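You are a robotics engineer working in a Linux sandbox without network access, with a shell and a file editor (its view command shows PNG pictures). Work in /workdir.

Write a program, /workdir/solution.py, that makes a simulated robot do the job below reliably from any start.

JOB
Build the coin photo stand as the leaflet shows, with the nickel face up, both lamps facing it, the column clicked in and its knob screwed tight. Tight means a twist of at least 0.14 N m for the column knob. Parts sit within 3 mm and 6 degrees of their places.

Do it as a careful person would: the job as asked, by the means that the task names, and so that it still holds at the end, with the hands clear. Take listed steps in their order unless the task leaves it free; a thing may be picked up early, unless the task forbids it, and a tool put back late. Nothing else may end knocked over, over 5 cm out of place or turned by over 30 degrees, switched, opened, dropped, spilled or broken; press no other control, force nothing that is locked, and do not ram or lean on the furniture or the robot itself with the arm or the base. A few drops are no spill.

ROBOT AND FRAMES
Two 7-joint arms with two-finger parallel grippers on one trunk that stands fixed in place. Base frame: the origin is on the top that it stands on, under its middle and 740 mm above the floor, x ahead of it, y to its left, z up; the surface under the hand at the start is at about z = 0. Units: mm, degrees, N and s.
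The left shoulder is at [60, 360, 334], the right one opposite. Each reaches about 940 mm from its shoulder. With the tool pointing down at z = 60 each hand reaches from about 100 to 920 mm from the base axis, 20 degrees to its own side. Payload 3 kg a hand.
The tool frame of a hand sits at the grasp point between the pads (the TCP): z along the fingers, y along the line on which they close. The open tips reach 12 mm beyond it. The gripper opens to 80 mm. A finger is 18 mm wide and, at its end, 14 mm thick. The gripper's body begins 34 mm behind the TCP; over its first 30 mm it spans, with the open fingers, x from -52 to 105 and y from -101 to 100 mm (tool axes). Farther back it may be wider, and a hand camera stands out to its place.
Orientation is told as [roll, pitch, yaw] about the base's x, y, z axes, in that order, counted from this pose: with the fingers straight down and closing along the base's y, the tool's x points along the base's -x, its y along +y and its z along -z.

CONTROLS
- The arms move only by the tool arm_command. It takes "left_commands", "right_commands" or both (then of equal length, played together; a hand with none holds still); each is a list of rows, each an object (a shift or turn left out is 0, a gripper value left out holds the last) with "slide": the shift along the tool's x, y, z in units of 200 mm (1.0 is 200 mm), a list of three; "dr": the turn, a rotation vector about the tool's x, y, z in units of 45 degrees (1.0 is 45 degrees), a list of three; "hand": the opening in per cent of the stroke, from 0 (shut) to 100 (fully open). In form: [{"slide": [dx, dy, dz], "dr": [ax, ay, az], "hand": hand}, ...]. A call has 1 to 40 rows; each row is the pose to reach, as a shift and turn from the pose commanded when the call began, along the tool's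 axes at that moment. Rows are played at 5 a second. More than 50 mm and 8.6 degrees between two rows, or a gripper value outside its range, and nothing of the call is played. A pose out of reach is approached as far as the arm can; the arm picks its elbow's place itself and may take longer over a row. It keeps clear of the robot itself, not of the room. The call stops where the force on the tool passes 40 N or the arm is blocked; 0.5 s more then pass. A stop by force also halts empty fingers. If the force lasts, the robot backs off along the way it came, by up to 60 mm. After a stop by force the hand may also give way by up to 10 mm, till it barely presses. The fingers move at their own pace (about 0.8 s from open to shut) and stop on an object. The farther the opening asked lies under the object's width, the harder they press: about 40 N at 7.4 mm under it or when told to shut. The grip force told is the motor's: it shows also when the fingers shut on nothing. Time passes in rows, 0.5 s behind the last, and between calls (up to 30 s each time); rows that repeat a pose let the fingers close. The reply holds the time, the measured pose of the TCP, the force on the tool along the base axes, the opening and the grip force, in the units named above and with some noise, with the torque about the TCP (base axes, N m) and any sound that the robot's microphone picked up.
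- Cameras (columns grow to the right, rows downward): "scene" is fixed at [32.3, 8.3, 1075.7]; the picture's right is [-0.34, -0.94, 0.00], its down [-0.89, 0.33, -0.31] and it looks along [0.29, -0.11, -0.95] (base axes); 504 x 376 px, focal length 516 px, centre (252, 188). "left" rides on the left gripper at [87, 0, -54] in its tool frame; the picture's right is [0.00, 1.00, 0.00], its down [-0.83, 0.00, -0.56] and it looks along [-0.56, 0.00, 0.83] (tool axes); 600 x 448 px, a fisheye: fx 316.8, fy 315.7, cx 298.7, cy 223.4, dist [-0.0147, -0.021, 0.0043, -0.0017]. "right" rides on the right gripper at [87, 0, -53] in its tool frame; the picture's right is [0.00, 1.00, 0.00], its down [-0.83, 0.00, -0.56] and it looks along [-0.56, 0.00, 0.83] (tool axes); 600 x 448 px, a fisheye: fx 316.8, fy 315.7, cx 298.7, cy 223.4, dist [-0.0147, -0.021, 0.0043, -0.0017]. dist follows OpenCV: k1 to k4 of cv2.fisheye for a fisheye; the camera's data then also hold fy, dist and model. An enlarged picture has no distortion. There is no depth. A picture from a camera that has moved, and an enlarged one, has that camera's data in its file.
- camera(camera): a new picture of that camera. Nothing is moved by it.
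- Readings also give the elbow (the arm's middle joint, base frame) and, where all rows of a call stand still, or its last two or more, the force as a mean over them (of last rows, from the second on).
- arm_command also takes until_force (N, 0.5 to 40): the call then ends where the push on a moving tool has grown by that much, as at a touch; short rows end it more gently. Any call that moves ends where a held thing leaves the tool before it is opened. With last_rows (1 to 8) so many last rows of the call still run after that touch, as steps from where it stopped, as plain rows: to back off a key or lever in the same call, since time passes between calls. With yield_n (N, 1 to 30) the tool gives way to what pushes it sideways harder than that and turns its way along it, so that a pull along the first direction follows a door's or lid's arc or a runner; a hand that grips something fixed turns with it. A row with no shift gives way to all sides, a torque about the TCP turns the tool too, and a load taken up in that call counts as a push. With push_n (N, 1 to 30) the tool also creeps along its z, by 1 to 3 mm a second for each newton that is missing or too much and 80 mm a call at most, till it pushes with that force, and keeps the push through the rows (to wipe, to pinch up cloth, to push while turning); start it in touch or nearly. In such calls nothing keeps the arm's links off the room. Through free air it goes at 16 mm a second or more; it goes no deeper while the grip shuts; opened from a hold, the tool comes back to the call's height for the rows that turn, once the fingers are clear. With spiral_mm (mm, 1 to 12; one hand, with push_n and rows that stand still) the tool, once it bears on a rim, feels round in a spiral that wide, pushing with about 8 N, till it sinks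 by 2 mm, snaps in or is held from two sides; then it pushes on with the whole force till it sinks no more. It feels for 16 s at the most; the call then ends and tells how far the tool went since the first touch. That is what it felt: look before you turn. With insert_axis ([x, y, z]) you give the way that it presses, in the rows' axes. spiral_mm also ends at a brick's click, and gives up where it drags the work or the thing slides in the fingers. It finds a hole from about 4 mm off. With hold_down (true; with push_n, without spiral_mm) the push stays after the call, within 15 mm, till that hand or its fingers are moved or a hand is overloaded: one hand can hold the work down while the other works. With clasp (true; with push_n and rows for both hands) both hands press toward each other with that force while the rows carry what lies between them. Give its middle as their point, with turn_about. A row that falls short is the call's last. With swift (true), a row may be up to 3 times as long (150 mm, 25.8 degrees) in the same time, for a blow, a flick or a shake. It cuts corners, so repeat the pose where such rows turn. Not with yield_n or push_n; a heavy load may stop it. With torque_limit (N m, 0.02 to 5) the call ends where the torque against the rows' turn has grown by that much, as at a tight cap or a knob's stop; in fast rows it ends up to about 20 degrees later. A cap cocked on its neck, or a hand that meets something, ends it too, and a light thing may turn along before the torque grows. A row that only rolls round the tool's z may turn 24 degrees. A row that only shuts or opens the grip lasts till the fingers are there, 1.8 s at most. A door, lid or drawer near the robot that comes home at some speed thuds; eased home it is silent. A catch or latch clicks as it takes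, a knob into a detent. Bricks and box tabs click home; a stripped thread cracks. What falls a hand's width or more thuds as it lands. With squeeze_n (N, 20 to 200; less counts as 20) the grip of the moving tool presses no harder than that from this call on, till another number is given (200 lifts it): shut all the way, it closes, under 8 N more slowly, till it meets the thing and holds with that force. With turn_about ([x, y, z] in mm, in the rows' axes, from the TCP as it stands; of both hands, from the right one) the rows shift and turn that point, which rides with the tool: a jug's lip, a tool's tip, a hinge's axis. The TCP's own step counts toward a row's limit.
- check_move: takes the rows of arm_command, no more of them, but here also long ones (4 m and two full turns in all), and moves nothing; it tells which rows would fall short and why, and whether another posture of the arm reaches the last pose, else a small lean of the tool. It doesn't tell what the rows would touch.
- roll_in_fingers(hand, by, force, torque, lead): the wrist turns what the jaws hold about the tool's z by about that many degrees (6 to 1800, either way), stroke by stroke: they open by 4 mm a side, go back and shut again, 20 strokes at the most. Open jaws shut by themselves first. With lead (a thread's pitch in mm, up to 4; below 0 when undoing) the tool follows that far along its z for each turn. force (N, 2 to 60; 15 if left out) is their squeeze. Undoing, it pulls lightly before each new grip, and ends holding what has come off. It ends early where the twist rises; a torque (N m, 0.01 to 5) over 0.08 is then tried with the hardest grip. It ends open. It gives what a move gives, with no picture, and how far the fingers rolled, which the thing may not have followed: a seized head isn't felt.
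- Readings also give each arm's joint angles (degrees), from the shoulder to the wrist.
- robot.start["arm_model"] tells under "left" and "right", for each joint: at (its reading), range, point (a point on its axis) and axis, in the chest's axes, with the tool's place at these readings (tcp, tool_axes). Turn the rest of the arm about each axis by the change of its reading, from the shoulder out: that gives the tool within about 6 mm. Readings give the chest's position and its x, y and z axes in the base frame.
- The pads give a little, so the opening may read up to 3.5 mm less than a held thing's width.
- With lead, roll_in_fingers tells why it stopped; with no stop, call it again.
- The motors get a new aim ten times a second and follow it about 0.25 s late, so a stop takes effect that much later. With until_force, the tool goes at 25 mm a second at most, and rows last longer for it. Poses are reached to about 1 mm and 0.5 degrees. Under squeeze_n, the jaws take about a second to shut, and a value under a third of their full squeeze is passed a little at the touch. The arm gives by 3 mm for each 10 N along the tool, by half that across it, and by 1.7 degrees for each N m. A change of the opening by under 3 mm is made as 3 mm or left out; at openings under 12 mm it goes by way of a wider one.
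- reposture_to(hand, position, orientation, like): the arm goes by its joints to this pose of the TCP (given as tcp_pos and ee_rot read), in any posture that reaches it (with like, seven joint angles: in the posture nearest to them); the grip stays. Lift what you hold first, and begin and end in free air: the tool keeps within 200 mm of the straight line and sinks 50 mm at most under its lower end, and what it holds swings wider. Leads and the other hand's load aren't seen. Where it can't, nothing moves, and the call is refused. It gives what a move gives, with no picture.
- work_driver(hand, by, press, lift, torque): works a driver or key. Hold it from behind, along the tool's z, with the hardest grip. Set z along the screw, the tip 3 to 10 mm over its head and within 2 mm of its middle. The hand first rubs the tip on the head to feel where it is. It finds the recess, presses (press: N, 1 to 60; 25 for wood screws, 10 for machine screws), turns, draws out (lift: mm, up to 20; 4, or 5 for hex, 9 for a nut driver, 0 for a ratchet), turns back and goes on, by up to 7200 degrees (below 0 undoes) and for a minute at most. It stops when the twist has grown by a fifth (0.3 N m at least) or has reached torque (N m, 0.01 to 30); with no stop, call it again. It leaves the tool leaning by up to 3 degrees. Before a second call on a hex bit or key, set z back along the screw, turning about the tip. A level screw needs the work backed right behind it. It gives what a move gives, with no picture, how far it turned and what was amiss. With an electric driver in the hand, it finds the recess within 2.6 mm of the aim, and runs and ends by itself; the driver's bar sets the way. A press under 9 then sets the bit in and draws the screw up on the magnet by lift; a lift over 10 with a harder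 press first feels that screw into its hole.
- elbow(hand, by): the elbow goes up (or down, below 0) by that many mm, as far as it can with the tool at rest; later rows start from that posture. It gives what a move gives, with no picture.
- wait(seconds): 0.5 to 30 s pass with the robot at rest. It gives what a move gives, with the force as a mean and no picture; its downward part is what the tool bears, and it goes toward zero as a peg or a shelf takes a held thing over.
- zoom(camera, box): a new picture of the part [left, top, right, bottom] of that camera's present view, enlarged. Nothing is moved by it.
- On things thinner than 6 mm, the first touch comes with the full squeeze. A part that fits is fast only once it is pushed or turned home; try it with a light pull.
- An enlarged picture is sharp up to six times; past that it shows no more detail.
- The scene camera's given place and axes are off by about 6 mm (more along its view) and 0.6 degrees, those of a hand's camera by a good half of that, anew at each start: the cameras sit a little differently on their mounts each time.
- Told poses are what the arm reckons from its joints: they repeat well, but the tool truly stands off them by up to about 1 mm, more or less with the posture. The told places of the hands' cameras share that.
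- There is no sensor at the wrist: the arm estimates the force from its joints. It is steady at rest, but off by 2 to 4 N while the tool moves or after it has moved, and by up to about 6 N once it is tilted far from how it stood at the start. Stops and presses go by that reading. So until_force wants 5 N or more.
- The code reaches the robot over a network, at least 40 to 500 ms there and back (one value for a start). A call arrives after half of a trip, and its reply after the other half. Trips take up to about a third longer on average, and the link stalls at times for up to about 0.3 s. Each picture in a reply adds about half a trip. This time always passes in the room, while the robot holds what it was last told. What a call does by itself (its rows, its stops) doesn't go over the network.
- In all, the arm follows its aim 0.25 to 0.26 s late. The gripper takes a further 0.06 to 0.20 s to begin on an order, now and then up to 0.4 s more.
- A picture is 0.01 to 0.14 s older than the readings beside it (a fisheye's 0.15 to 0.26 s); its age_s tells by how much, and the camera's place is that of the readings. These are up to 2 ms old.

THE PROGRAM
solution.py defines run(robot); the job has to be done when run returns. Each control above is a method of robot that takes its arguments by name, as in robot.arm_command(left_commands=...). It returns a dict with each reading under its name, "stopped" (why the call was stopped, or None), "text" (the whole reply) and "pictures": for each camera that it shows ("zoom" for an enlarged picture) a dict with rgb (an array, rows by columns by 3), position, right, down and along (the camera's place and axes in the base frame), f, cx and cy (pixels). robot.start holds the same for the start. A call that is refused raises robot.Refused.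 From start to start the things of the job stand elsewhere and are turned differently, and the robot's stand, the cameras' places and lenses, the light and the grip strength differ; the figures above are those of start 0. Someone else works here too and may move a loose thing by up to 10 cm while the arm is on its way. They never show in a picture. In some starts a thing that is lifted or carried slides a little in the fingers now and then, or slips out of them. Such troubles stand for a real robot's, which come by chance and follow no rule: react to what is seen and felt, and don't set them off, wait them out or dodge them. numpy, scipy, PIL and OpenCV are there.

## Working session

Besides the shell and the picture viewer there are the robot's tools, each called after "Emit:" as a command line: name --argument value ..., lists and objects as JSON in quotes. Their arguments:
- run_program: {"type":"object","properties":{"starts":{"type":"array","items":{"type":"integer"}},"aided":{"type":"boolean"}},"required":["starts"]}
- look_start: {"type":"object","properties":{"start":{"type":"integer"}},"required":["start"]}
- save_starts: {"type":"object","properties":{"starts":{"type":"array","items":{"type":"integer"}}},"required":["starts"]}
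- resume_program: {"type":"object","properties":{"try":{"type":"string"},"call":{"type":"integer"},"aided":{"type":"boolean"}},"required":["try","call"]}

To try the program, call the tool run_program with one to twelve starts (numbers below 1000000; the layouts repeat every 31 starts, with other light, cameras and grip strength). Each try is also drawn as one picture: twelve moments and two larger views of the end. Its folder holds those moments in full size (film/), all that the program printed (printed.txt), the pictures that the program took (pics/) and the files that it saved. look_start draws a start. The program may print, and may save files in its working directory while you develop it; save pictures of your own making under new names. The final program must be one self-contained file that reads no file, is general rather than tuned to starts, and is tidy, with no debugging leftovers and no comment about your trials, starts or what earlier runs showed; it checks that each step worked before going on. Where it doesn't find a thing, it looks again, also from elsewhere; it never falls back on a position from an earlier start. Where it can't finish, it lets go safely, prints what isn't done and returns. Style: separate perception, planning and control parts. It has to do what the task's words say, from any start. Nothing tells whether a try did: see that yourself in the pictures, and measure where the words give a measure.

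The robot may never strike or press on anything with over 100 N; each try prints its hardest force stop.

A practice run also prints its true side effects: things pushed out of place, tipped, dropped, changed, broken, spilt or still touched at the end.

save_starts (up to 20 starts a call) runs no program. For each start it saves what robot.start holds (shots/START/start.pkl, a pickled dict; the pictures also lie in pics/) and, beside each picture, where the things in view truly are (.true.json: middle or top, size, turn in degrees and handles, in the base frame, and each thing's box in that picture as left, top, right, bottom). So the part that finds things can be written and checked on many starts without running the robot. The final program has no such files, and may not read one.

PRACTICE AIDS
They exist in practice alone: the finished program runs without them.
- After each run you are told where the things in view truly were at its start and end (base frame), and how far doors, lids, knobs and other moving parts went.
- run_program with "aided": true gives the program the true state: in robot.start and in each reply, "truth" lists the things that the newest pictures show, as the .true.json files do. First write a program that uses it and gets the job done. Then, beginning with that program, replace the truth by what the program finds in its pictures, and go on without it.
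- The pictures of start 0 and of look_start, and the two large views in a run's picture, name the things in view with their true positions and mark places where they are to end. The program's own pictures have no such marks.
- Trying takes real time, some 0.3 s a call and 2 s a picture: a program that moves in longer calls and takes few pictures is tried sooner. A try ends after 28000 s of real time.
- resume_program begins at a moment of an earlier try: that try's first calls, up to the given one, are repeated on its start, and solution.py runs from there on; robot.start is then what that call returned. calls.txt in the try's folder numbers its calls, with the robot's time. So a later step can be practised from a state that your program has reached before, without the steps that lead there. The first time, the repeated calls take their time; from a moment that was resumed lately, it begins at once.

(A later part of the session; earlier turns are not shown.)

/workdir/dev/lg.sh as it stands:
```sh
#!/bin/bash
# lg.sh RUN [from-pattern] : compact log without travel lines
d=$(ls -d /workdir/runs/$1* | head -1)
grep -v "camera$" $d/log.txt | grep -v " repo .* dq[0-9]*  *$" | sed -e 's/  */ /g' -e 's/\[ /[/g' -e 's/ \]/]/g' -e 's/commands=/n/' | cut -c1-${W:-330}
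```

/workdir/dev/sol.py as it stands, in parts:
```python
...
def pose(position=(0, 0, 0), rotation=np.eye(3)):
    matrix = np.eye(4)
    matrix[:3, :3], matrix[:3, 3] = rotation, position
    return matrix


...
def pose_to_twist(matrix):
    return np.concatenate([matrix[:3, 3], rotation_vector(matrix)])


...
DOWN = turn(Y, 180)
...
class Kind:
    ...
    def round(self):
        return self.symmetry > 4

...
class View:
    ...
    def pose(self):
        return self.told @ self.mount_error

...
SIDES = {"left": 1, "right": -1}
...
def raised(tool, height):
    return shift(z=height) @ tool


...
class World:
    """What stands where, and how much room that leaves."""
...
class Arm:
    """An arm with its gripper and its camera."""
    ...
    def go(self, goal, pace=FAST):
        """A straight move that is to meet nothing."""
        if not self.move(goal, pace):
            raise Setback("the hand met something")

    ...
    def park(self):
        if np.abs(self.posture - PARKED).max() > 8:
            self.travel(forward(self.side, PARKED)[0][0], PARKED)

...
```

Emit:
run_program --starts '[5,7,9,10,11,12]'

```text
start 5: the program ran to its end; ended at 654 s after 376 calls; force stops 0; side effects: none; picture: runs/017_start5/film.png
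truly, at the start (base frame, mm): photo stand base middle [378.0, 44.0, 20.0], turned -92.0 degrees; coin stage middle [268.0, 280.0, 18.0], turned 84.0 degrees; nickel capsule middle [261.0, 438.0, 5.0], turned 32.0 degrees; diffuser tube middle [343.0, 261.0, 28.0], turned -19.0 degrees; plug-in lamp middle [227.0, 356.0, 44.0], turned -53.0 degrees; plug-in lamp middle [440.0, 283.0, 44.0], turned -83.0 degrees; height spacer middle [326.0, -133.0, 46.0], turned 0.0 degrees; camera arm middle [214.0, -140.0, 18.0], turned -89.0 degrees; macro camera middle [523.0, -325.0, 19.0], turned 118.0 degrees; square column middle [406.0, -155.0, 80.0], turned -90.0 degrees; column knob middle [156.0, -246.0, 10.0], turned -58.0 degrees; photo stand leaflet middle [583.0, 75.0, 133.0], turned -90.0 degrees; camera parts board middle [336.0, -220.0, 14.0], turned -90.0 degrees; stage parts board middle [335.0, 295.0, 11.0], turned -90.0 degrees
truly, at the end (base frame, mm): photo stand base middle [378.0, 44.0, 20.0], turned -92.0 degrees; coin stage middle [356.0, 45.0, 28.0], turned -98.0 degrees; nickel capsule middle [261.0, 438.0, 5.0], turned 32.0 degrees; diffuser tube middle [343.0, 261.0, 28.0], turned -19.0 degrees; plug-in lamp middle [227.0, 356.0, 44.0], turned -53.0 degrees; plug-in lamp middle [440.0, 283.0, 44.0], turned -83.0 degrees; height spacer middle [326.0, -133.0, 46.0], turned 0.0 degrees; camera arm middle [214.0, -140.0, 18.0], turned -89.0 degrees; macro camera middle [523.0, -325.0, 19.0], turned 118.0 degrees; square column middle [406.0, -155.0, 80.0], turned -90.0 degrees; column knob middle [156.0, -246.0, 10.0], turned -58.0 degrees
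Not fitted: nickel capsule, diffuser tube, lamp, lamp, column, spacer, camera arm, knob, macro camera

start 7: the program ran to its end; ended at 783 s after 496 calls; force stops 0; side effects: none; picture: runs/017_start7/film.png
truly, at the start (base frame, mm): photo stand base middle [309.0, 40.0, 20.0], turned 25.0 degrees; coin stage middle [275.0, 240.0, 18.0], turned -90.0 degrees; nickel capsule middle [253.0, 357.0, 13.0], turned 145.0 degrees; diffuser tube middle [385.0, 240.0, 28.0], turned -90.0 degrees; plug-in lamp middle [229.0, 409.0, 36.0], turned 8.0 degrees; plug-in lamp middle [405.0, 389.0, 44.0], turned 170.0 degrees; height spacer middle [443.0, -253.0, 46.0], turned 65.0 degrees; camera arm middle [249.0, -151.0, 18.0], turned 62.0 degrees; macro camera middle [308.0, -295.0, 49.0], turned -116.0 degrees; square column middle [405.0, -155.0, 80.0], turned -90.0 degrees; column knob middle [218.0, -270.0, 18.0], turned -158.0 degrees; photo stand leaflet middle [619.0, -4.0, 133.0], turned -93.0 degrees; stage parts board middle [335.0, 295.0, 11.0], turned -90.0 degrees; camera parts board middle [335.0, -220.0, 14.0], turned -90.0 degrees
truly, at the end (base frame, mm): photo stand base middle [309.0, 40.0, 20.0], turned 25.0 degrees; coin stage middle [318.0, 20.0, 28.0], turned 145.0 degrees; nickel capsule middle [318.0, 20.0, 39.0], turned 80.0 degrees; diffuser tube middle [319.0, 20.0, 44.0], turned 70.0 degrees; plug-in lamp middle [259.0, -8.0, 46.0], turned 115.0 degrees; plug-in lamp middle [378.0, 48.0, 46.0], turned -65.0 degrees; height spacer middle [286.0, 90.0, 78.0], turned 25.0 degrees; camera arm middle [302.0, 54.0, 125.0], turned 24.0 degrees; macro camera middle [317.0, 20.0, 130.0], turned 180.0 degrees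; column knob middle [286.0, 90.0, 146.0], turned -71.0 degrees
The stand is built.

start 9: the program ran to its end; ended at 518 s after 296 calls; force stops 0; side effects: none; picture: runs/017_start9/film.png
truly, at the start (base frame, mm): photo stand base middle [356.0, 47.0, 20.0], turned 72.0 degrees; coin stage middle [278.0, 264.0, 18.0], turned -48.0 degrees; nickel capsule middle [217.0, 383.0, 10.0], turned 44.0 degrees; diffuser tube middle [363.0, 246.0, 28.0], turned -173.0 degrees; plug-in lamp middle [319.0, 453.0, 8.0], turned -161.0 degrees; plug-in lamp middle [382.0, 367.0, 44.0], turned -10.0 degrees; height spacer middle [499.0, -232.0, 16.0], turned 16.0 degrees; camera arm middle [330.0, -190.0, 18.0], turned 0.0 degrees; macro camera middle [408.0, -319.0, 49.0], turned 11.0 degrees; square column middle [405.0, -155.0, 80.0], turned -90.0 degrees; column knob middle [232.0, -242.0, 18.0], turned -2.0 degrees; photo stand leaflet middle [622.0, 2.0, 133.0], turned -82.0 degrees; camera parts board middle [335.0, -220.0, 14.0], turned -90.0 degrees; stage parts board middle [335.0, 295.0, 11.0], turned -90.0 degrees
truly, at the end (base frame, mm): photo stand base middle [356.0, 47.0, 20.0], turned 72.0 degrees; coin stage middle [377.0, 41.0, 28.0], turned 113.0 degrees; nickel capsule middle [200.0, 376.0, 5.0], turned 6.0 degrees; diffuser tube middle [363.0, 246.0, 28.0], turned -173.0 degrees; plug-in lamp middle [319.0, 453.0, 8.0], turned -161.0 degrees; plug-in lamp middle [382.0, 367.0, 44.0], turned -10.0 degrees; height spacer middle [499.0, -232.0, 16.0], turned 16.0 degrees; camera arm middle [330.0, -190.0, 18.0], turned 0.0 degrees; macro camera middle [408.0, -319.0, 49.0], turned 11.0 degrees; square column middle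 [405.0, -155.0, 80.0], turned -90.0 degrees; column knob middle [232.0, -242.0, 18.0], turned -2.0 degrees
Not fitted: nickel capsule, diffuser tube, lamp, lamp, column, spacer, camera arm, knob, macro camera

start 10: the program ran to its end; ended at 1371 s after 847 calls; force stops 0; side effects: none; picture: runs/017_start10/film.png
truly, at the start (base frame, mm): photo stand base middle [273.0, -163.0, 20.0], turned -85.0 degrees; coin stage middle [246.0, 70.0, 18.0], turned -54.0 degrees; nickel capsule middle [320.0, 230.0, 5.0], turned -79.0 degrees; diffuser tube middle [347.0, 33.0, 28.0], turned 79.0 degrees; plug-in lamp middle [208.0, 196.0, 36.0], turned -10.0 degrees; plug-in lamp middle [506.0, 140.0, 8.0], turned -109.0 degrees; height spacer middle [504.0, -442.0, 16.0], turned 0.0 degrees; camera arm middle [321.0, -426.0, 18.0], turned 11.0 degrees; macro camera middle [354.0, -534.0, 49.0], turned 122.0 degrees; square column middle [388.0, -377.0, 80.0], turned -79.0 degrees; column knob middle [225.0, -525.0, 18.0], turned -96.0 degrees; photo stand leaflet middle [624.0, -150.0, 133.0], turned -94.0 degrees; camera parts board middle [332.0, -455.0, 14.0], turned -79.0 degrees; stage parts board middle [335.0, 95.0, 11.0], turned -90.0 degrees
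truly, at the end (base frame, mm): photo stand base middle [273.0, -163.0, 20.0], turned -85.0 degrees; coin stage middle [251.0, -164.0, 28.0], turned -50.0 degrees; nickel capsule middle [251.0, -163.0, 39.0], turned 61.0 degrees; diffuser tube middle [252.0, -164.0, 44.0], turned -66.0 degrees; plug-in lamp middle [256.0, -230.0, 46.0], turned -175.0 degrees; plug-in lamp middle [246.0, -98.0, 46.0], turned 5.0 degrees; height spacer middle [328.0, -158.0, 78.0], turned 94.0 degrees; camera arm middle [288.0, -161.0, 125.0], turned -86.0 degrees; macro camera middle [251.0, -163.0, 130.0], turned -159.0 degrees; square column middle [328.0, -158.0, 78.0], turned -85.0 degrees; column knob middle [328.0, -158.0, 146.0], turned -152.0 degrees
The stand is built.

start 11: the program ran to its end; ended at 814 s after 544 calls; force stops 0; side effects: none; picture: runs/017_start11/film.png
truly, at the start (base frame, mm): photo stand base middle [324.0, -67.0, 20.0], turned -161.0 degrees; coin stage middle [306.0, 128.0, 18.0], turned -177.0 degrees; nickel capsule middle [294.0, 289.0, 13.0], turned -174.0 degrees; diffuser tube middle [385.0, 140.0, 28.0], turned -90.0 degrees; plug-in lamp middle [219.0, 332.0, 36.0], turned -104.0 degrees; plug-in lamp middle [392.0, 359.0, 18.0], turned 97.0 degrees; height spacer middle [400.0, -379.0, 46.0], turned -76.0 degrees; camera arm middle [271.0, -280.0, 18.0], turned -74.0 degrees; macro camera middle [332.0, -423.0, 49.0], turned 47.0 degrees; square column middle [403.0, -253.0, 80.0], turned -91.0 degrees; column knob middle [235.0, -418.0, 18.0], turned 80.0 degrees; photo stand leaflet middle [611.0, -95.0, 133.0], turned -89.0 degrees; camera parts board middle [331.0, -317.0, 14.0], turned -91.0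 degrees; stage parts board middle [335.0, 195.0, 11.0], turned -90.0 degrees
truly, at the end (base frame, mm): photo stand base middle [324.0, -67.0, 20.0], turned -161.0 degrees; coin stage middle [316.0, -47.0, 28.0], turned -36.0 degrees; nickel capsule middle [317.0, -47.0, 39.0], turned -94.0 degrees; diffuser tube middle [316.0, -47.0, 44.0], turned -86.0 degrees; plug-in lamp middle [379.0, -25.0, 46.0], turned -71.0 degrees; plug-in lamp middle [254.0, -69.0, 46.0], turned 109.0 degrees; height spacer middle [342.0, -119.0, 78.0], turned -71.0 degrees; camera arm middle [329.0, -82.0, 124.0], turned -161.0 degrees; macro camera middle [332.0, -423.0, 49.0], turned 47.0 degrees; square column middle [342.0, -119.0, 78.0], turned 109.0 degrees; column knob middle [235.0, -418.0, 18.0], turned 80.0 degrees
Not fitted: knob, macro camera

start 12: the program ran to its end; ended at 926 s after 587 calls; force stops 0; side effects: none; picture: runs/017_start12/film.png
truly, at the start (base frame, mm): photo stand base middle [365.0, -56.0, 20.0], turned -93.0 degrees; coin stage middle [239.0, 131.0, 18.0], turned 44.0 degrees; nickel capsule middle [239.0, 308.0, 10.0], turned -71.0 degrees; diffuser tube middle [330.0, 121.0, 28.0], turned -67.0 degrees; plug-in lamp middle [308.0, 219.0, 44.0], turned -126.0 degrees; plug-in lamp middle [419.0, 212.0, 44.0], turned -146.0 degrees; height spacer middle [279.0, -455.0, 16.0], turned 61.0 degrees; camera arm middle [342.0, -305.0, 18.0], turned 15.0 degrees; macro camera middle [254.0, -275.0, 49.0], turned -3.0 degrees; square column middle [405.0, -230.0, 80.0], turned -88.0 degrees; column knob middle [253.0, -351.0, 18.0], turned 114.0 degrees; photo stand leaflet middle [609.0, -109.0, 133.0], turned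 -99.0 degrees; stage parts board middle [335.0, 195.0, 11.0], turned -90.0 degrees; camera parts board middle [337.0, -298.0, 14.0], turned -88.0 degrees
truly, at the end (base frame, mm): photo stand base middle [365.0, -56.0, 20.0], turned -93.0 degrees; coin stage middle [342.0, -55.0, 28.0], turned -50.0 degrees; nickel capsule middle [342.0, -55.0, 39.0], turned 79.0 degrees; diffuser tube middle [343.0, -55.0, 44.0], turned 49.0 degrees; plug-in lamp middle [347.0, 11.0, 46.0], turned -4.0 degrees; plug-in lamp middle [339.0, -121.0, 46.0], turned 177.0 degrees; height spacer middle [420.0, -60.0, 78.0], turned -4.0 degrees; camera arm middle [380.0, -57.0, 125.0], turned -94.0 degrees; macro camera middle [344.0, -55.0, 129.0], turned -36.0 degrees; column knob middle [420.0, -60.0, 146.0], turned -38.0 degrees
The stand is built.
```

```bash
cd /workdir; grep "real time" runs/017_*/log.txt
```

```text
runs/017_start10/log.txt:   # real time 1617.07 cpu 178.68
runs/017_start11/log.txt:   # real time 967.8 cpu 160.81
runs/017_start12/log.txt:   # real time 1253.57 cpu 91.26
runs/017_start5/log.txt:   # real time 703.18 cpu 144.04
runs/017_start7/log.txt:   # real time 1086.12 cpu 74.87
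runs/017_start9/log.txt:   # real time 590.8 cpu 121.18
```

```bash
cd /workdir && cat > dev/ev.sh <<'E'
#!/bin/bash
# ev.sh RUN [from] : the events of a run
W=${W:-230} /workdir/dev/lg.sh $1 | grep -E "#|push_n|roll|STOP|REFUSED|heard|Error|File|queeze" | uniq | sed -e 's/head pan, tilt: [^]]*]//' -e 's/ M \[[^]]*\]//' | awk -v p="${2:-==}" '$0~p{f=1} f'
E
chmod +x dev/ev.sh; dev/ev.sh 017_start5 "== nickel" | head -40; echo; dev/ev.sh 017_start9 "== nickel" | head -40; echo; dev/ev.sh 017_start11 "== knob" | head -40
```

```text
 # == nickel capsule 0
119 reposture_to REFUSED it found no way there; nothing moved {'position': [297.0, 458.0, 87.0], 'orientation': [-0.0, 12.0, 30.0], 'like': [45.0, -65.0, -95.0, 167.0, -77.0, 71.0, 56.0]}
121 reposture_to REFUSED it found no way there; nothing moved {'position': [302.0, 438.0, 87.0], 'orientation': [-0.0, 12.0, -0.0], 'like': [53.0, -49.0, -91.0, 168.0, -72.0, 60.0, 32.0]}
123 reposture_to REFUSED it found no way there; nothing moved {'position': [291.0, 438.0, 145.0], 'orientation': [0.0, -12.0, -180.0], 'like': [44.0, -72.0, -79.0, 169.0, -69.0, 84.0, -148.0]}
 # inspect 0.8 [-0.85 0.96 -0.11]
 # plan left 11.62 tilts 45.0 44.88 seat
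 # inspect 0.89 [0.8 0.19 -0.19]
141 t233 arm_ l n4 queeze_n=25 [268.8 443.1 26.7] [-0. 45. 30.] w 0.0 g 16.3 F [-3. 1.4 0.1] 
 # SETBACK the fingers did not close on the nickel capsule
 # == nickel capsule 1
145 reposture_to REFUSED it found no way there; nothing moved {'position': [297.0, 459.0, 87.0], 'orientation': [-0.0, 12.0, 30.0], 'like': [45.0, -66.0, -95.0, 167.0, -78.0, 72.0, 56.0]}
146 reposture_to REFUSED it found no way there; nothing moved {'position': [302.0, 438.0, 87.0], 'orientation': [-0.0, 12.0, 0.0], 'like': [52.0, -50.0, -91.0, 168.0, -72.0, 61.0, 32.0]}
148 reposture_to REFUSED it found no way there; nothing moved {'position': [291.0, 438.0, 145.0], 'orientation': [0.0, -12.0, 180.0], 'like': [44.0, -72.0, -79.0, 169.0, -69.0, 85.0, -148.0]}
 # inspect 0.8 [-0.84 0.25 -0.49]
 # plan left 11.71 tilts 30.0 29.88 seat
 # inspect 0.92 [0.72 -0.06 -0.62]
165 t277 arm_ l n4 queeze_n=25 [265.1 440.6 25.8] [0. 30. 30.] w 0.0 g 0.0 F [-2.9 2.4 1.1] 
 # SETBACK the fingers did not close on the nickel capsule
 # == nickel capsule 2
169 reposture_to REFUSED it found no way there; nothing moved {'position': [297.0, 459.0, 87.0], 'orientation': [-0.0, 12.0, 30.0], 'like': [45.0, -66.0, -95.0, 167.0, -78.0, 72.0, 56.0]}
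170 reposture_to REFUSED it found no way there; nothing moved {'position': [302.0, 438.0, 87.0], 'orientation': [-0.0, 12.0, 0.0], 'like': [52.0, -50.0, -91.0, 168.0, -72.0, 61.0, 32.0]}
171 reposture_to REFUSED it found no way there; nothing moved {'position': [282.0, 474.0, 87.0], 'orientation': [-0.0, 12.0, 60.0], 'like': [35.0, -61.0, -95.0, 169.0, -76.0, 63.0, 76.0]}
173 reposture_to REFUSED it found no way there; nothing moved {'position': [291.0, 438.0, 146.0], 'orientation': [-0.0, -12.0, 180.0], 'like': [44.0, -72.0, -79.0, 169.0, -69.0, 85.0, -148.0]}
 # inspect 0.8 [-0.84 0.45 -0.68]
 # plan left 11.73 tilts 30.0 29.88 seat
 # inspect 0.92 [0.45 -0.12 -0.85]
191 t324 arm_ l n4 queeze_n=25 [265.6 439.8 25.7] [-0. 30. 15.] w 0.0 g 10.6 F [-0.5 0.9 0.5] 
 # SETBACK the fingers did not close on the nickel capsule
 # == nickel capsule 3
195 reposture_to REFUSED it found no way there; nothing moved {'position': [297.0, 459.0, 87.0], 'orientation': [0.0, 12.0, 30.0], 'like': [45.0, -66.0, -95.0, 167.0, -77.0, 72.0, 56.0]}
196 reposture_to REFUSED it found no way there; nothing moved {'position': [302.0, 438.0, 87.0], 'orientation': [-0.0, 12.0, 0.0], 'like': [53.0, -50.0, -91.0, 168.0, -72.0, 61.0, 32.0]}
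198 reposture_to REFUSED it found no way there; nothing moved {'position': [292.0, 438.0, 146.0], 'orientation': [-0.0, -12.0, 180.0], 'like': [44.0, -72.0, -79.0, 169.0, -69.0, 85.0, -148.0]}
199 reposture_to REFUSED it found no way there; nothing moved {'position': [288.0, 492.0, 135.0], 'orientation': [-5.0, 8.0, -8.0], 'like': [30.0, -55.0, -78.0, 169.0, -64.0, 66.0, 7.0]}
201 reposture_to REFUSED it found no way there; nothing moved {'position': [282.0, 474.0, 147.0], 'orientation': [-0.0, 12.0, 60.0], 'like': [28.0, -70.0, -80.0, 170.0, -64.0, 75.0, 74.0]}
202 reposture_to REFUSED it found no way there; nothing moved {'position': [282.0, 474.0, 87.0], 'orientation': [0.0, 12.0, 60.0], 'like': [35.0, -61.0, -95.0, 169.0, -75.0, 63.0, 76.0]}
 # inspect 0.8 [-0.79 0.58 -0.72]
 # plan left 11.94 tilts 30.0 29.88 seat
 # inspect 0.91 [0.35 0.21 -0.78]
220 t373 arm_ l n4 queeze_n=25 [264.6 441.7 25.6] [0. 30. 45.] w 0.0 g 12.9 F [-1.8 0.9 1.2] 
 # SETBACK the fingers did not close on the nickel capsule

 # == nickel capsule 0
 # inspect 0.79 [-1.04 0.76 -0.49]
 # inspect 0.78 [-1.1 0.12 -1.16]
 # plan right 12.65 tilts 9.98 30.01 seat
 # inspect 0.81 [-1.8 -0.01 -0.88]
128 t209 arm_ r n4 queeze_n=25 [214. 381.7 35.7] [-5. -8. 167.] w 0.0 g 2.9 F [0.5 2.2 1.] 
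 # SETBACK the fingers did not close on the nickel capsule
 # == nickel capsule 1
 # inspect 0.78 [-0.68 0.67 -1.17]
 # inspect 0.78 [-0.97 0.31 -1.34]
 # plan right 18.89 tilts 9.84 30.01 seat
 # SETBACK the arm finds no way there
 # == nickel capsule 2
 # inspect 0.77 [-0.81 0.23 -1.18]
 # inspect 0.75 [0.54 0.49 -0.93]
 # plan right 15.68 tilts 9.89 30.01 seat
 # inspect 0.81 [-2.15 0.09 -1.36]
165 t270 arm_ r n4 queeze_n=25 [213.4 381.5 32.1] [-6. -7. 167.] w 0.0 g 2.0 F [-0.7 0.4 -0.1] 
 # SETBACK the fingers did not close on the nickel capsule
 # == nickel capsule 3
 # inspect 0.79 [-1. 0.79 -1.53]
 # inspect 0.78 [-1.1 0.51 -1.97]
 # plan right 19.01 tilts 55.56 74.99 seat
 # inspect 0.82 [0.85 -0.04 -1.88]
190 t312 arm_ r n4 queeze_n=25 [221.8 376.2 30.6] [19. 53. -13.] w 0.0 g 0.0 F [-1.3 1.6 -0.8] 
 # SETBACK the fingers did not close on the nickel capsule
 # == nickel capsule 4
 # inspect 0.77 [-0.33 0.19 -1.65]
 # inspect 0.79 [-0.75 0.16 -1.4]
 # plan left 18.62 tilts 53.24 75.0 seat
 # inspect 0.89 [-0.89 0.22 -0.56]
215 t355 arm_ l n4 queeze_n=25 [223.3 386.1 28.4] [-9. 53. 6.] w 0.0 g 6.8 F [-0.3 1. 0.3] 
 # SETBACK the fingers did not close on the nickel capsule
 # == nickel capsule 5
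 # inspect 0.3 [1.54 -1.04 -1.02]
 # inspect 0.29 [0.96 1.33 -0.86]
 # SETBACK the nickel capsule is not where it was
 # == nickel capsule 6
 # found nickel capsule 0.74 [199.95 376.15 4.77] [-0. 0. 1.]
 # inspect 0.9 [-0.16 -0.42 0.2]

 # == knob 0
 # inspect 0.7 [0.15 -0.09 0.]
 # plan right 19.69 tilts 30.0 30.0 [550. 240. 0.]
423 reposture_to REFUSED it found no way there; nothing moved {'position': [241.0, -420.0, 65.0], 'orientation': [0.0, 30.0, -15.0], 'like': [-119.0, 30.0, 84.0, 169.0, -47.0, 53.0, 31.0]}
 # SETBACK the arm finds no way there
 # == knob 1
 # inspect 0.69 [0.27 -0.19 0.09]
 # plan right 21.73 tilts 30.0 30.0 [550. 240. 0.]
435 reposture_to REFUSED it found no way there; nothing moved {'position': [241.0, -420.0, 65.0], 'orientation': [0.0, 30.0, -15.0], 'like': [-119.0, 30.0, 84.0, 169.0, -47.0, 53.0, 31.0]}
 # SETBACK the arm finds no way there
 # == knob 2
 # inspect 0.7 [0.12 0.01 0.09]
 # plan right 23.78 tilts 30.0 30.0 [550. 240. 0.]
448 reposture_to REFUSED it found no way there; nothing moved {'position': [241.0, -420.0, 65.0], 'orientation': [0.0, 30.0, -15.0], 'like': [-119.0, 30.0, 84.0, 169.0, -47.0, 54.0, 31.0]}
 # SETBACK the arm finds no way there
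 # == knob 3
 # inspect 0.7 [-0.32 0.18 -0.06]
 # plan right 25.76 tilts 30.0 30.0 [550. 240. 0.]
461 reposture_to REFUSED it found no way there; nothing moved {'position': [241.0, -420.0, 65.0], 'orientation': [0.0, 30.0, -15.0], 'like': [-119.0, 30.0, 84.0, 169.0, -47.0, 53.0, 31.0]}
 # SETBACK the arm finds no way there
 # == knob 4
 # inspect 0.68 [-0.26 -0.15 -0.08]
 # plan right 27.74 tilts 30.0 30.0 [550. 240. 0.]
474 reposture_to REFUSED it found no way there; nothing moved {'position': [241.0, -420.0, 65.0], 'orientation': [0.0, 30.0, -15.0], 'like': [-119.0, 30.0, 84.0, 169.0, -47.0, 54.0, 31.0]}
 # SETBACK the arm finds no way there
 # == knob 5
 # inspect 0.7 [-0.29 0.06 -0.07]
 # plan right 29.71 tilts 30.0 30.0 [550. 240. 0.]
487 reposture_to REFUSED it found no way there; nothing moved {'position': [241.0, -420.0, 65.0], 'orientation': [0.0, 30.0, -15.0], 'like': [-119.0, 30.0, 84.0, 169.0, -47.0, 53.0, 31.0]}
 # SETBACK the arm finds no way there
 # == knob 6
 # inspect 0.69 [-0.16 0.04 -0.05]
 # plan right 31.71 tilts 30.0 30.0 [550. 240. 0.]
500 reposture_to REFUSED it found no way there; nothing moved {'position': [241.0, -420.0, 65.0], 'orientation': [0.0, 30.0, -15.0], 'like': [-119.0, 30.0, 84.0, 169.0, -47.0, 54.0, 31.0]}
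 # SETBACK the arm finds no way there
 # == knob 7
 # inspect 0.69 [-0.09 0.09 -0.06]
 # plan right 33.69 tilts 30.0 30.0 [550. 240. 0.]
513 reposture_to REFUSED it found no way there; nothing moved {'position': [241.0, -420.0, 65.0], 'orientation': [0.0, 30.0, -15.0], 'like': [-119.0, 30.0, 84.0, 169.0, -47.0, 53.0, 31.0]}
 # SETBACK the arm finds no way there
```

```bash
cd /workdir/dev && export OMP_NUM_THREADS=1 && grep -h REFUSED ../runs/01[4-7]*/log.txt | sed 's/^[0-9]* //' | cut -c1-260 | sed -e 's/reposture_to REFUSED //' -e 's/; nothing moved//' -e "s/'position'://" -e "s/'orientation'://" -e "s/'like'://" -e 's/\.0//g' | sort | uniq -c | sort -k1nr | awk '{$1=$1};1' | head -70
```

```text
7 it found no way there { [241, -420, 65], [0, 30, -15], [-119, 30, 84, 169, -47, 53, 31]}
3 it found no way there { [241, -420, 65], [0, 30, -15], [-119, 30, 84, 169, -47, 54, 31]}
2 it found no way there { [282, 474, 147], [-0, 12, 60], [28, -70, -80, 170, -64, 75, 74]}
2 it found no way there { [282, 474, 87], [0, 12, 60], [35, -61, -95, 169, -75, 63, 76]}
2 it found no way there { [297, 459, 87], [-0, 12, 30], [45, -66, -95, 167, -78, 72, 56]}
2 it found no way there { [297, 459, 87], [-0, 12, 30], [46, -50, -92, 167, -69, 57, 52]}
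2 it found no way there { [302, 438, 87], [-0, 12, 0], [52, -50, -91, 168, -72, 61, 32]}
1 it found no way there { [199, 376, 47], [0, -15, 165], [37, 86, 71, 68, -64, 67, -67]}
1 it found no way there { [200, 376, 47], [0, -15, 165], [37, 86, 71, 68, -65, 68, -67]}
1 it found no way there { [221, -166, 626], [-26, -4, 88], [25, -62, 16, 127, 1, 91, -51]}
1 it found no way there { [227, 327, 148], [0, -12, 150], [57, 40, 20, 92, -2, 47, -76]}
1 it found no way there { [229, 409, 87], [0, -30, -172], [-127, 64, 86, 169, -67, 85, -137]}
1 it found no way there { [232, 409, 91], [-0, 30, 8], [53, -66, -93, 169, -66, 87, 43]}
1 it found no way there { [244, -98, 110], [-0, 0, -175], [-56, 31, 95, 165, -63, 35, -87]}
1 it found no way there { [245, -98, 110], [0, -0, -175], [-56, 32, 94, 165, -64, 37, -87]}
1 it found no way there { [245, -99, 109], [-0, 0, -175], [-56, 31, 95, 165, -63, 35, -87]}
1 it found no way there { [245, -99, 109], [-0, 0, -175], [-56, 32, 95, 165, -63, 36, -87]}
1 it found no way there { [245, -99, 110], [0, -0, -175], [-56, 32, 95, 165, -64, 36, -87]}
1 it found no way there { [249, -524, 159], [-0, -12, 120], [18, -75, -78, 168, -64, 83, -116]}
1 it found no way there { [253, -532, 102], [0, 12, -60], [23, -64, -91, 167, -73, 70, 64]}
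1 it found no way there { [257, -4, 243], [-0, 45, 115], [-58, 76, 98, 166, -118, 49, -119]}
1 it found no way there { [268, -517, 102], [0, 12, -30], [32, -68, -91, 166, -76, 77, 44]}
1 it found no way there { [274, -496, 102], [-0, 12, -0], [34, -42, -82, 170, -66, 56, 16]}
1 it found no way there { [279, 221, 562], [27, -15, -111], [21, -70, 1, 145, 15, 77, -85]}
1 it found no way there { [282, 474, 87], [-0, 12, 60], [35, -61, -95, 169, -75, 63, 76]}
1 it found no way there { [282, 474, 87], [-0, 12, 60], [35, -61, -95, 169, -76, 63, 76]}
1 it found no way there { [287, 484, 156], [-5, 8, -8], [31, -65, -75, 169, -64, 75, 9]}
1 it found no way there { [288, 492, 135], [-5, 8, -8], [30, -55, -78, 169, -64, 66, 7]}
1 it found no way there { [288, 502, 131], [-2, 10, -10], [32, -54, -78, 168, -66, 67, 6]}
1 it found no way there { [291, 438, 145], [0, -12, -180], [44, -72, -79, 169, -69, 84, -148]}
1 it found no way there { [291, 438, 145], [0, -12, 180], [44, -72, -79, 169, -69, 84, -148]}
1 it found no way there { [291, 438, 145], [0, -12, 180], [44, -72, -79, 169, -69, 85, -148]}
1 it found no way there { [291, 438, 146], [-0, -12, 180], [44, -72, -79, 169, -69, 85, -148]}
1 it found no way there { [291, 438, 146], [0, -12, 180], [44, -72, -79, 169, -69, 85, -148]}
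1 it found no way there { [291, 486, 125], [-5, 8, -8], [34, -59, -82, 169, -69, 68, 10]}
1 it found no way there { [292, 438, 145], [-0, -12, 180], [44, -72, -79, 169, -69, 84, -148]}
1 it found no way there { [292, 438, 146], [-0, -12, 180], [44, -72, -79, 169, -69, 85, -148]}
1 it found no way there { [297, 458, 87], [-0, 12, 30], [45, -65, -95, 167, -77, 71, 56]}
1 it found no way there { [297, 459, 87], [-0, 12, 30], [45, -65, -95, 167, -77, 71, 56]}
1 it found no way there { [297, 459, 87], [-0, 12, 30], [45, -66, -95, 167, -77, 72, 56]}
1 it found no way there { [297, 459, 87], [0, 12, 30], [45, -66, -95, 167, -77, 72, 56]}
1 it found no way there { [297, 459, 87], [0, 12, 30], [46, -50, -92, 167, -69, 57, 52]}
1 it found no way there { [302, 438, 87], [-0, 12, -0], [50, -31, -84, 170, -59, 44, 24]}
1 it found no way there { [302, 438, 87], [-0, 12, -0], [53, -49, -91, 168, -72, 60, 32]}
1 it found no way there { [302, 438, 87], [-0, 12, 0], [53, -50, -91, 168, -72, 61, 32]}
1 it found no way there { [302, 438, 87], [0, 12, -0], [53, -50, -91, 168, -72, 61, 32]}
1 it found no way there { [302, 438, 87], [0, 12, 0], [50, -31, -84, 170, -59, 44, 24]}
1 it found no way there { [303, 438, 87], [-0, 12, 0], [50, -31, -84, 170, -59, 44, 24]}
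1 it found no way there { [303, 438, 87], [-0, 12, 0], [53, -50, -91, 168, -72, 61, 32]}
1 it found no way there { [311, 157, 642], [46, 18, -97], [27, -57, 17, 132, -23, 71, -63]}
1 it found no way there { [316, 64, 143], [1, 27, 137], [-60, 54, 89, 162, -110, 43, -104]}
1 it found no way there { [334, 65, 182], [-0, 29, 139], [-65, 60, 97, 162, -105, 50, -108]}
1 it found no way there { [376, -116, 199], [-20, -22, -61], [31, 11, 25, 132, 44, 25, -49]}
1 it found no way there { [536, -469, 256], [17, -35, -40], [-3, -7, 2, 153, 63, -8, -31]}
1 it found no way there { [595, -433, 320], [39, -35, -43], [31, -11, -32, 140, 90, 7, -61]}
1 it found no way there { [599, -337, 319], [42, -30, -39], [43, -11, -34, 141, 90, 6, -54]}
```

```bash
cd /workdir && cat > dev/probe1.py <<'E'

import time as _time
def run(robot):
    w=World(); arms={s:Arm(robot,s,w) for s in SIDES}
    for a in arms.values(): a.go(raised(a.tool,70))
    for a in arms.values(): a.park()
    def chk(side,p,e):
        a=arms[side]; T=pose(p,Rotation.from_euler('xyz',e,degrees=True).as_matrix())@DOWN
        tw=pose_to_twist(inverse(a.tool)@T); t=_time.time()
        r=robot.check_move(**{side+'_commands':[{'slide':list(tw[:3]/200),'dr':list(tw[3:]/45)}]})
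        print(side,p,e,round(_time.time()-t,2),[k for k in r if not k.startswith(('left','right'))],repr(r['text'][:600]))
    chk('right',[241,-420,65],[0,30,-15]); chk('right',[241,-420,65],[0,45,-15]); chk('right',[400,-420,65],[0,0,0])
    chk('right',[199,376,47],[0,-15,165]); chk('right',[227,327,148],[0,-12,150]); chk('right',[229,409,87],[0,-30,-172])
    chk('left',[297,459,87],[0,12,30]); chk('left',[232,409,91],[0,30,8]); chk('left',[235,-418,25],[0,-30,-90]); chk('left',[235,-418,25],[0,30,90])
    chk('right',[245,-98,110],[0,0,-175]);chk('right',[257,-4,243],[0,45,115]);chk('right',[536,-469,256],[17,-35,-40])
E
cat dev/sol.py dev/probe1.py > solution.py
```

```text
(no output)
```

Emit:
run_program --starts '[8]'

```text
start 8: the program ran to its end; ended at 20 s after 25 calls; force stops 0; side effects: none; picture: runs/018_start8/film.png
truly, at the start (base frame, mm): photo stand base middle [320.0, 67.0, 20.0], turned -175.0 degrees; coin stage middle [236.0, 221.0, 18.0], turned 59.0 degrees; nickel capsule middle [243.0, 315.0, 13.0], turned 45.0 degrees; diffuser tube middle [356.0, 277.0, 28.0], turned -169.0 degrees; plug-in lamp middle [261.0, 419.0, 36.0], turned 3.0 degrees; plug-in lamp middle [310.0, 192.0, 44.0], turned 154.0 degrees; height spacer middle [160.0, -81.0, 38.0], turned 180.0 degrees; camera arm middle [318.0, -130.0, 18.0], turned 177.0 degrees; macro camera middle [349.0, -308.0, 49.0], turned 60.0 degrees; square column middle [405.0, -155.0, 80.0], turned -90.0 degrees; column knob middle [242.0, -308.0, 18.0], turned -14.0 degrees; photo stand leaflet middle [628.0, 51.0, 133.0], turned -83.0 degrees; stage parts board middle [335.0, 295.0, 11.0], turned -90.0 degrees; camera parts board middle [335.0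, -220.0, 14.0], turned -90.0 degrees
truly, at the end (base frame, mm): photo stand base middle [320.0, 67.0, 20.0], turned -175.0 degrees; coin stage middle [236.0, 221.0, 18.0], turned 59.0 degrees; nickel capsule middle [243.0, 315.0, 13.0], turned 45.0 degrees; diffuser tube middle [356.0, 277.0, 28.0], turned -169.0 degrees; plug-in lamp middle [261.0, 419.0, 36.0], turned 3.0 degrees; plug-in lamp middle [310.0, 192.0, 44.0], turned 154.0 degrees; height spacer middle [160.0, -81.0, 38.0], turned 180.0 degrees; camera arm middle [318.0, -130.0, 18.0], turned 177.0 degrees; macro camera middle [349.0, -308.0, 49.0], turned 60.0 degrees; square column middle [405.0, -155.0, 80.0], turned -90.0 degrees; column knob middle [242.0, -308.0, 18.0], turned -14.0 degrees
right [241, -420, 65] [0, 30, -15] 0.14 ['stopped', 'text', 'every row is in reach', 'pictures'] 'every row is in reach'
right [241, -420, 65] [0, 45, -15] 0.13 ['stopped', 'text', 'every row is in reach', 'pictures'] 'every row is in reach'
right [400, -420, 65] [0, 0, 0] 0.13 ['stopped', 'text', 'every row is in reach', 'pictures'] 'every row is in reach'
right [199, 376, 47] [0, -15, 165] 0.39 ['stopped', 'text', 'pictures'] "right hand would fall short: row 1 (row 1: the arm would meet the robot's body; short by 35.0 mm and 4.0 degrees; no clear posture reaches the last pose from here; it does with the tool turned by [4.0, 14.0, 0.0] degrees about the base axes)"
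right [227, 327, 148] [0, -12, 150] 0.14 ['stopped', 'text', 'every row is in reach', 'pictures'] 'every row is in reach'
right [229, 409, 87] [0, -30, -172] 0.39 ['stopped', 'text', 'pictures'] 'right hand would fall short: row 1 (row 1: the arm is stretched; short by 28.0 mm and 4.0 degrees; no clear posture reaches the last pose from here; it does with the tool turned by [26.0, 4.0, -15.0] degrees about the base axes)'
left [297, 459, 87] [0, 12, 30] 0.12 ['stopped', 'text', 'every row is in reach', 'pictures'] 'every row is in reach'
left [232, 409, 91] [0, 30, 8] 0.13 ['stopped', 'text', 'every row is in reach', 'pictures'] 'every row is in reach'
left [235, -418, 25] [0, -30, -90] 0.4 ['stopped', 'text', 'pictures'] "left hand would fall short: row 1 (row 1: the arm would meet the robot's body; short by 133.0 mm and 7.0 degrees; no clear posture reaches the last pose from here)"
left [235, -418, 25] [0, 30, 90] 0.41 ['stopped', 'text', 'pictures'] 'left hand would fall short: row 1 (row 1: the arm would meet the other arm; short by 104.0 mm and 14.0 degrees; no clear posture reaches the last pose from here)'
right [245, -98, 110] [0, 0, -175] 0.13 ['stopped', 'text', 'every row is in reach', 'pictures'] 'every row is in reach'
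right [257, -4, 243] [0, 45, 115] 0.36 ['stopped', 'text', 'every row is in reach', 'pictures'] 'every row is in reach'
right [536, -469, 256] [17, -35, -40] 0.13 ['stopped', 'text', 'every row is in reach', 'pictures'] 'every row is in reach'
```

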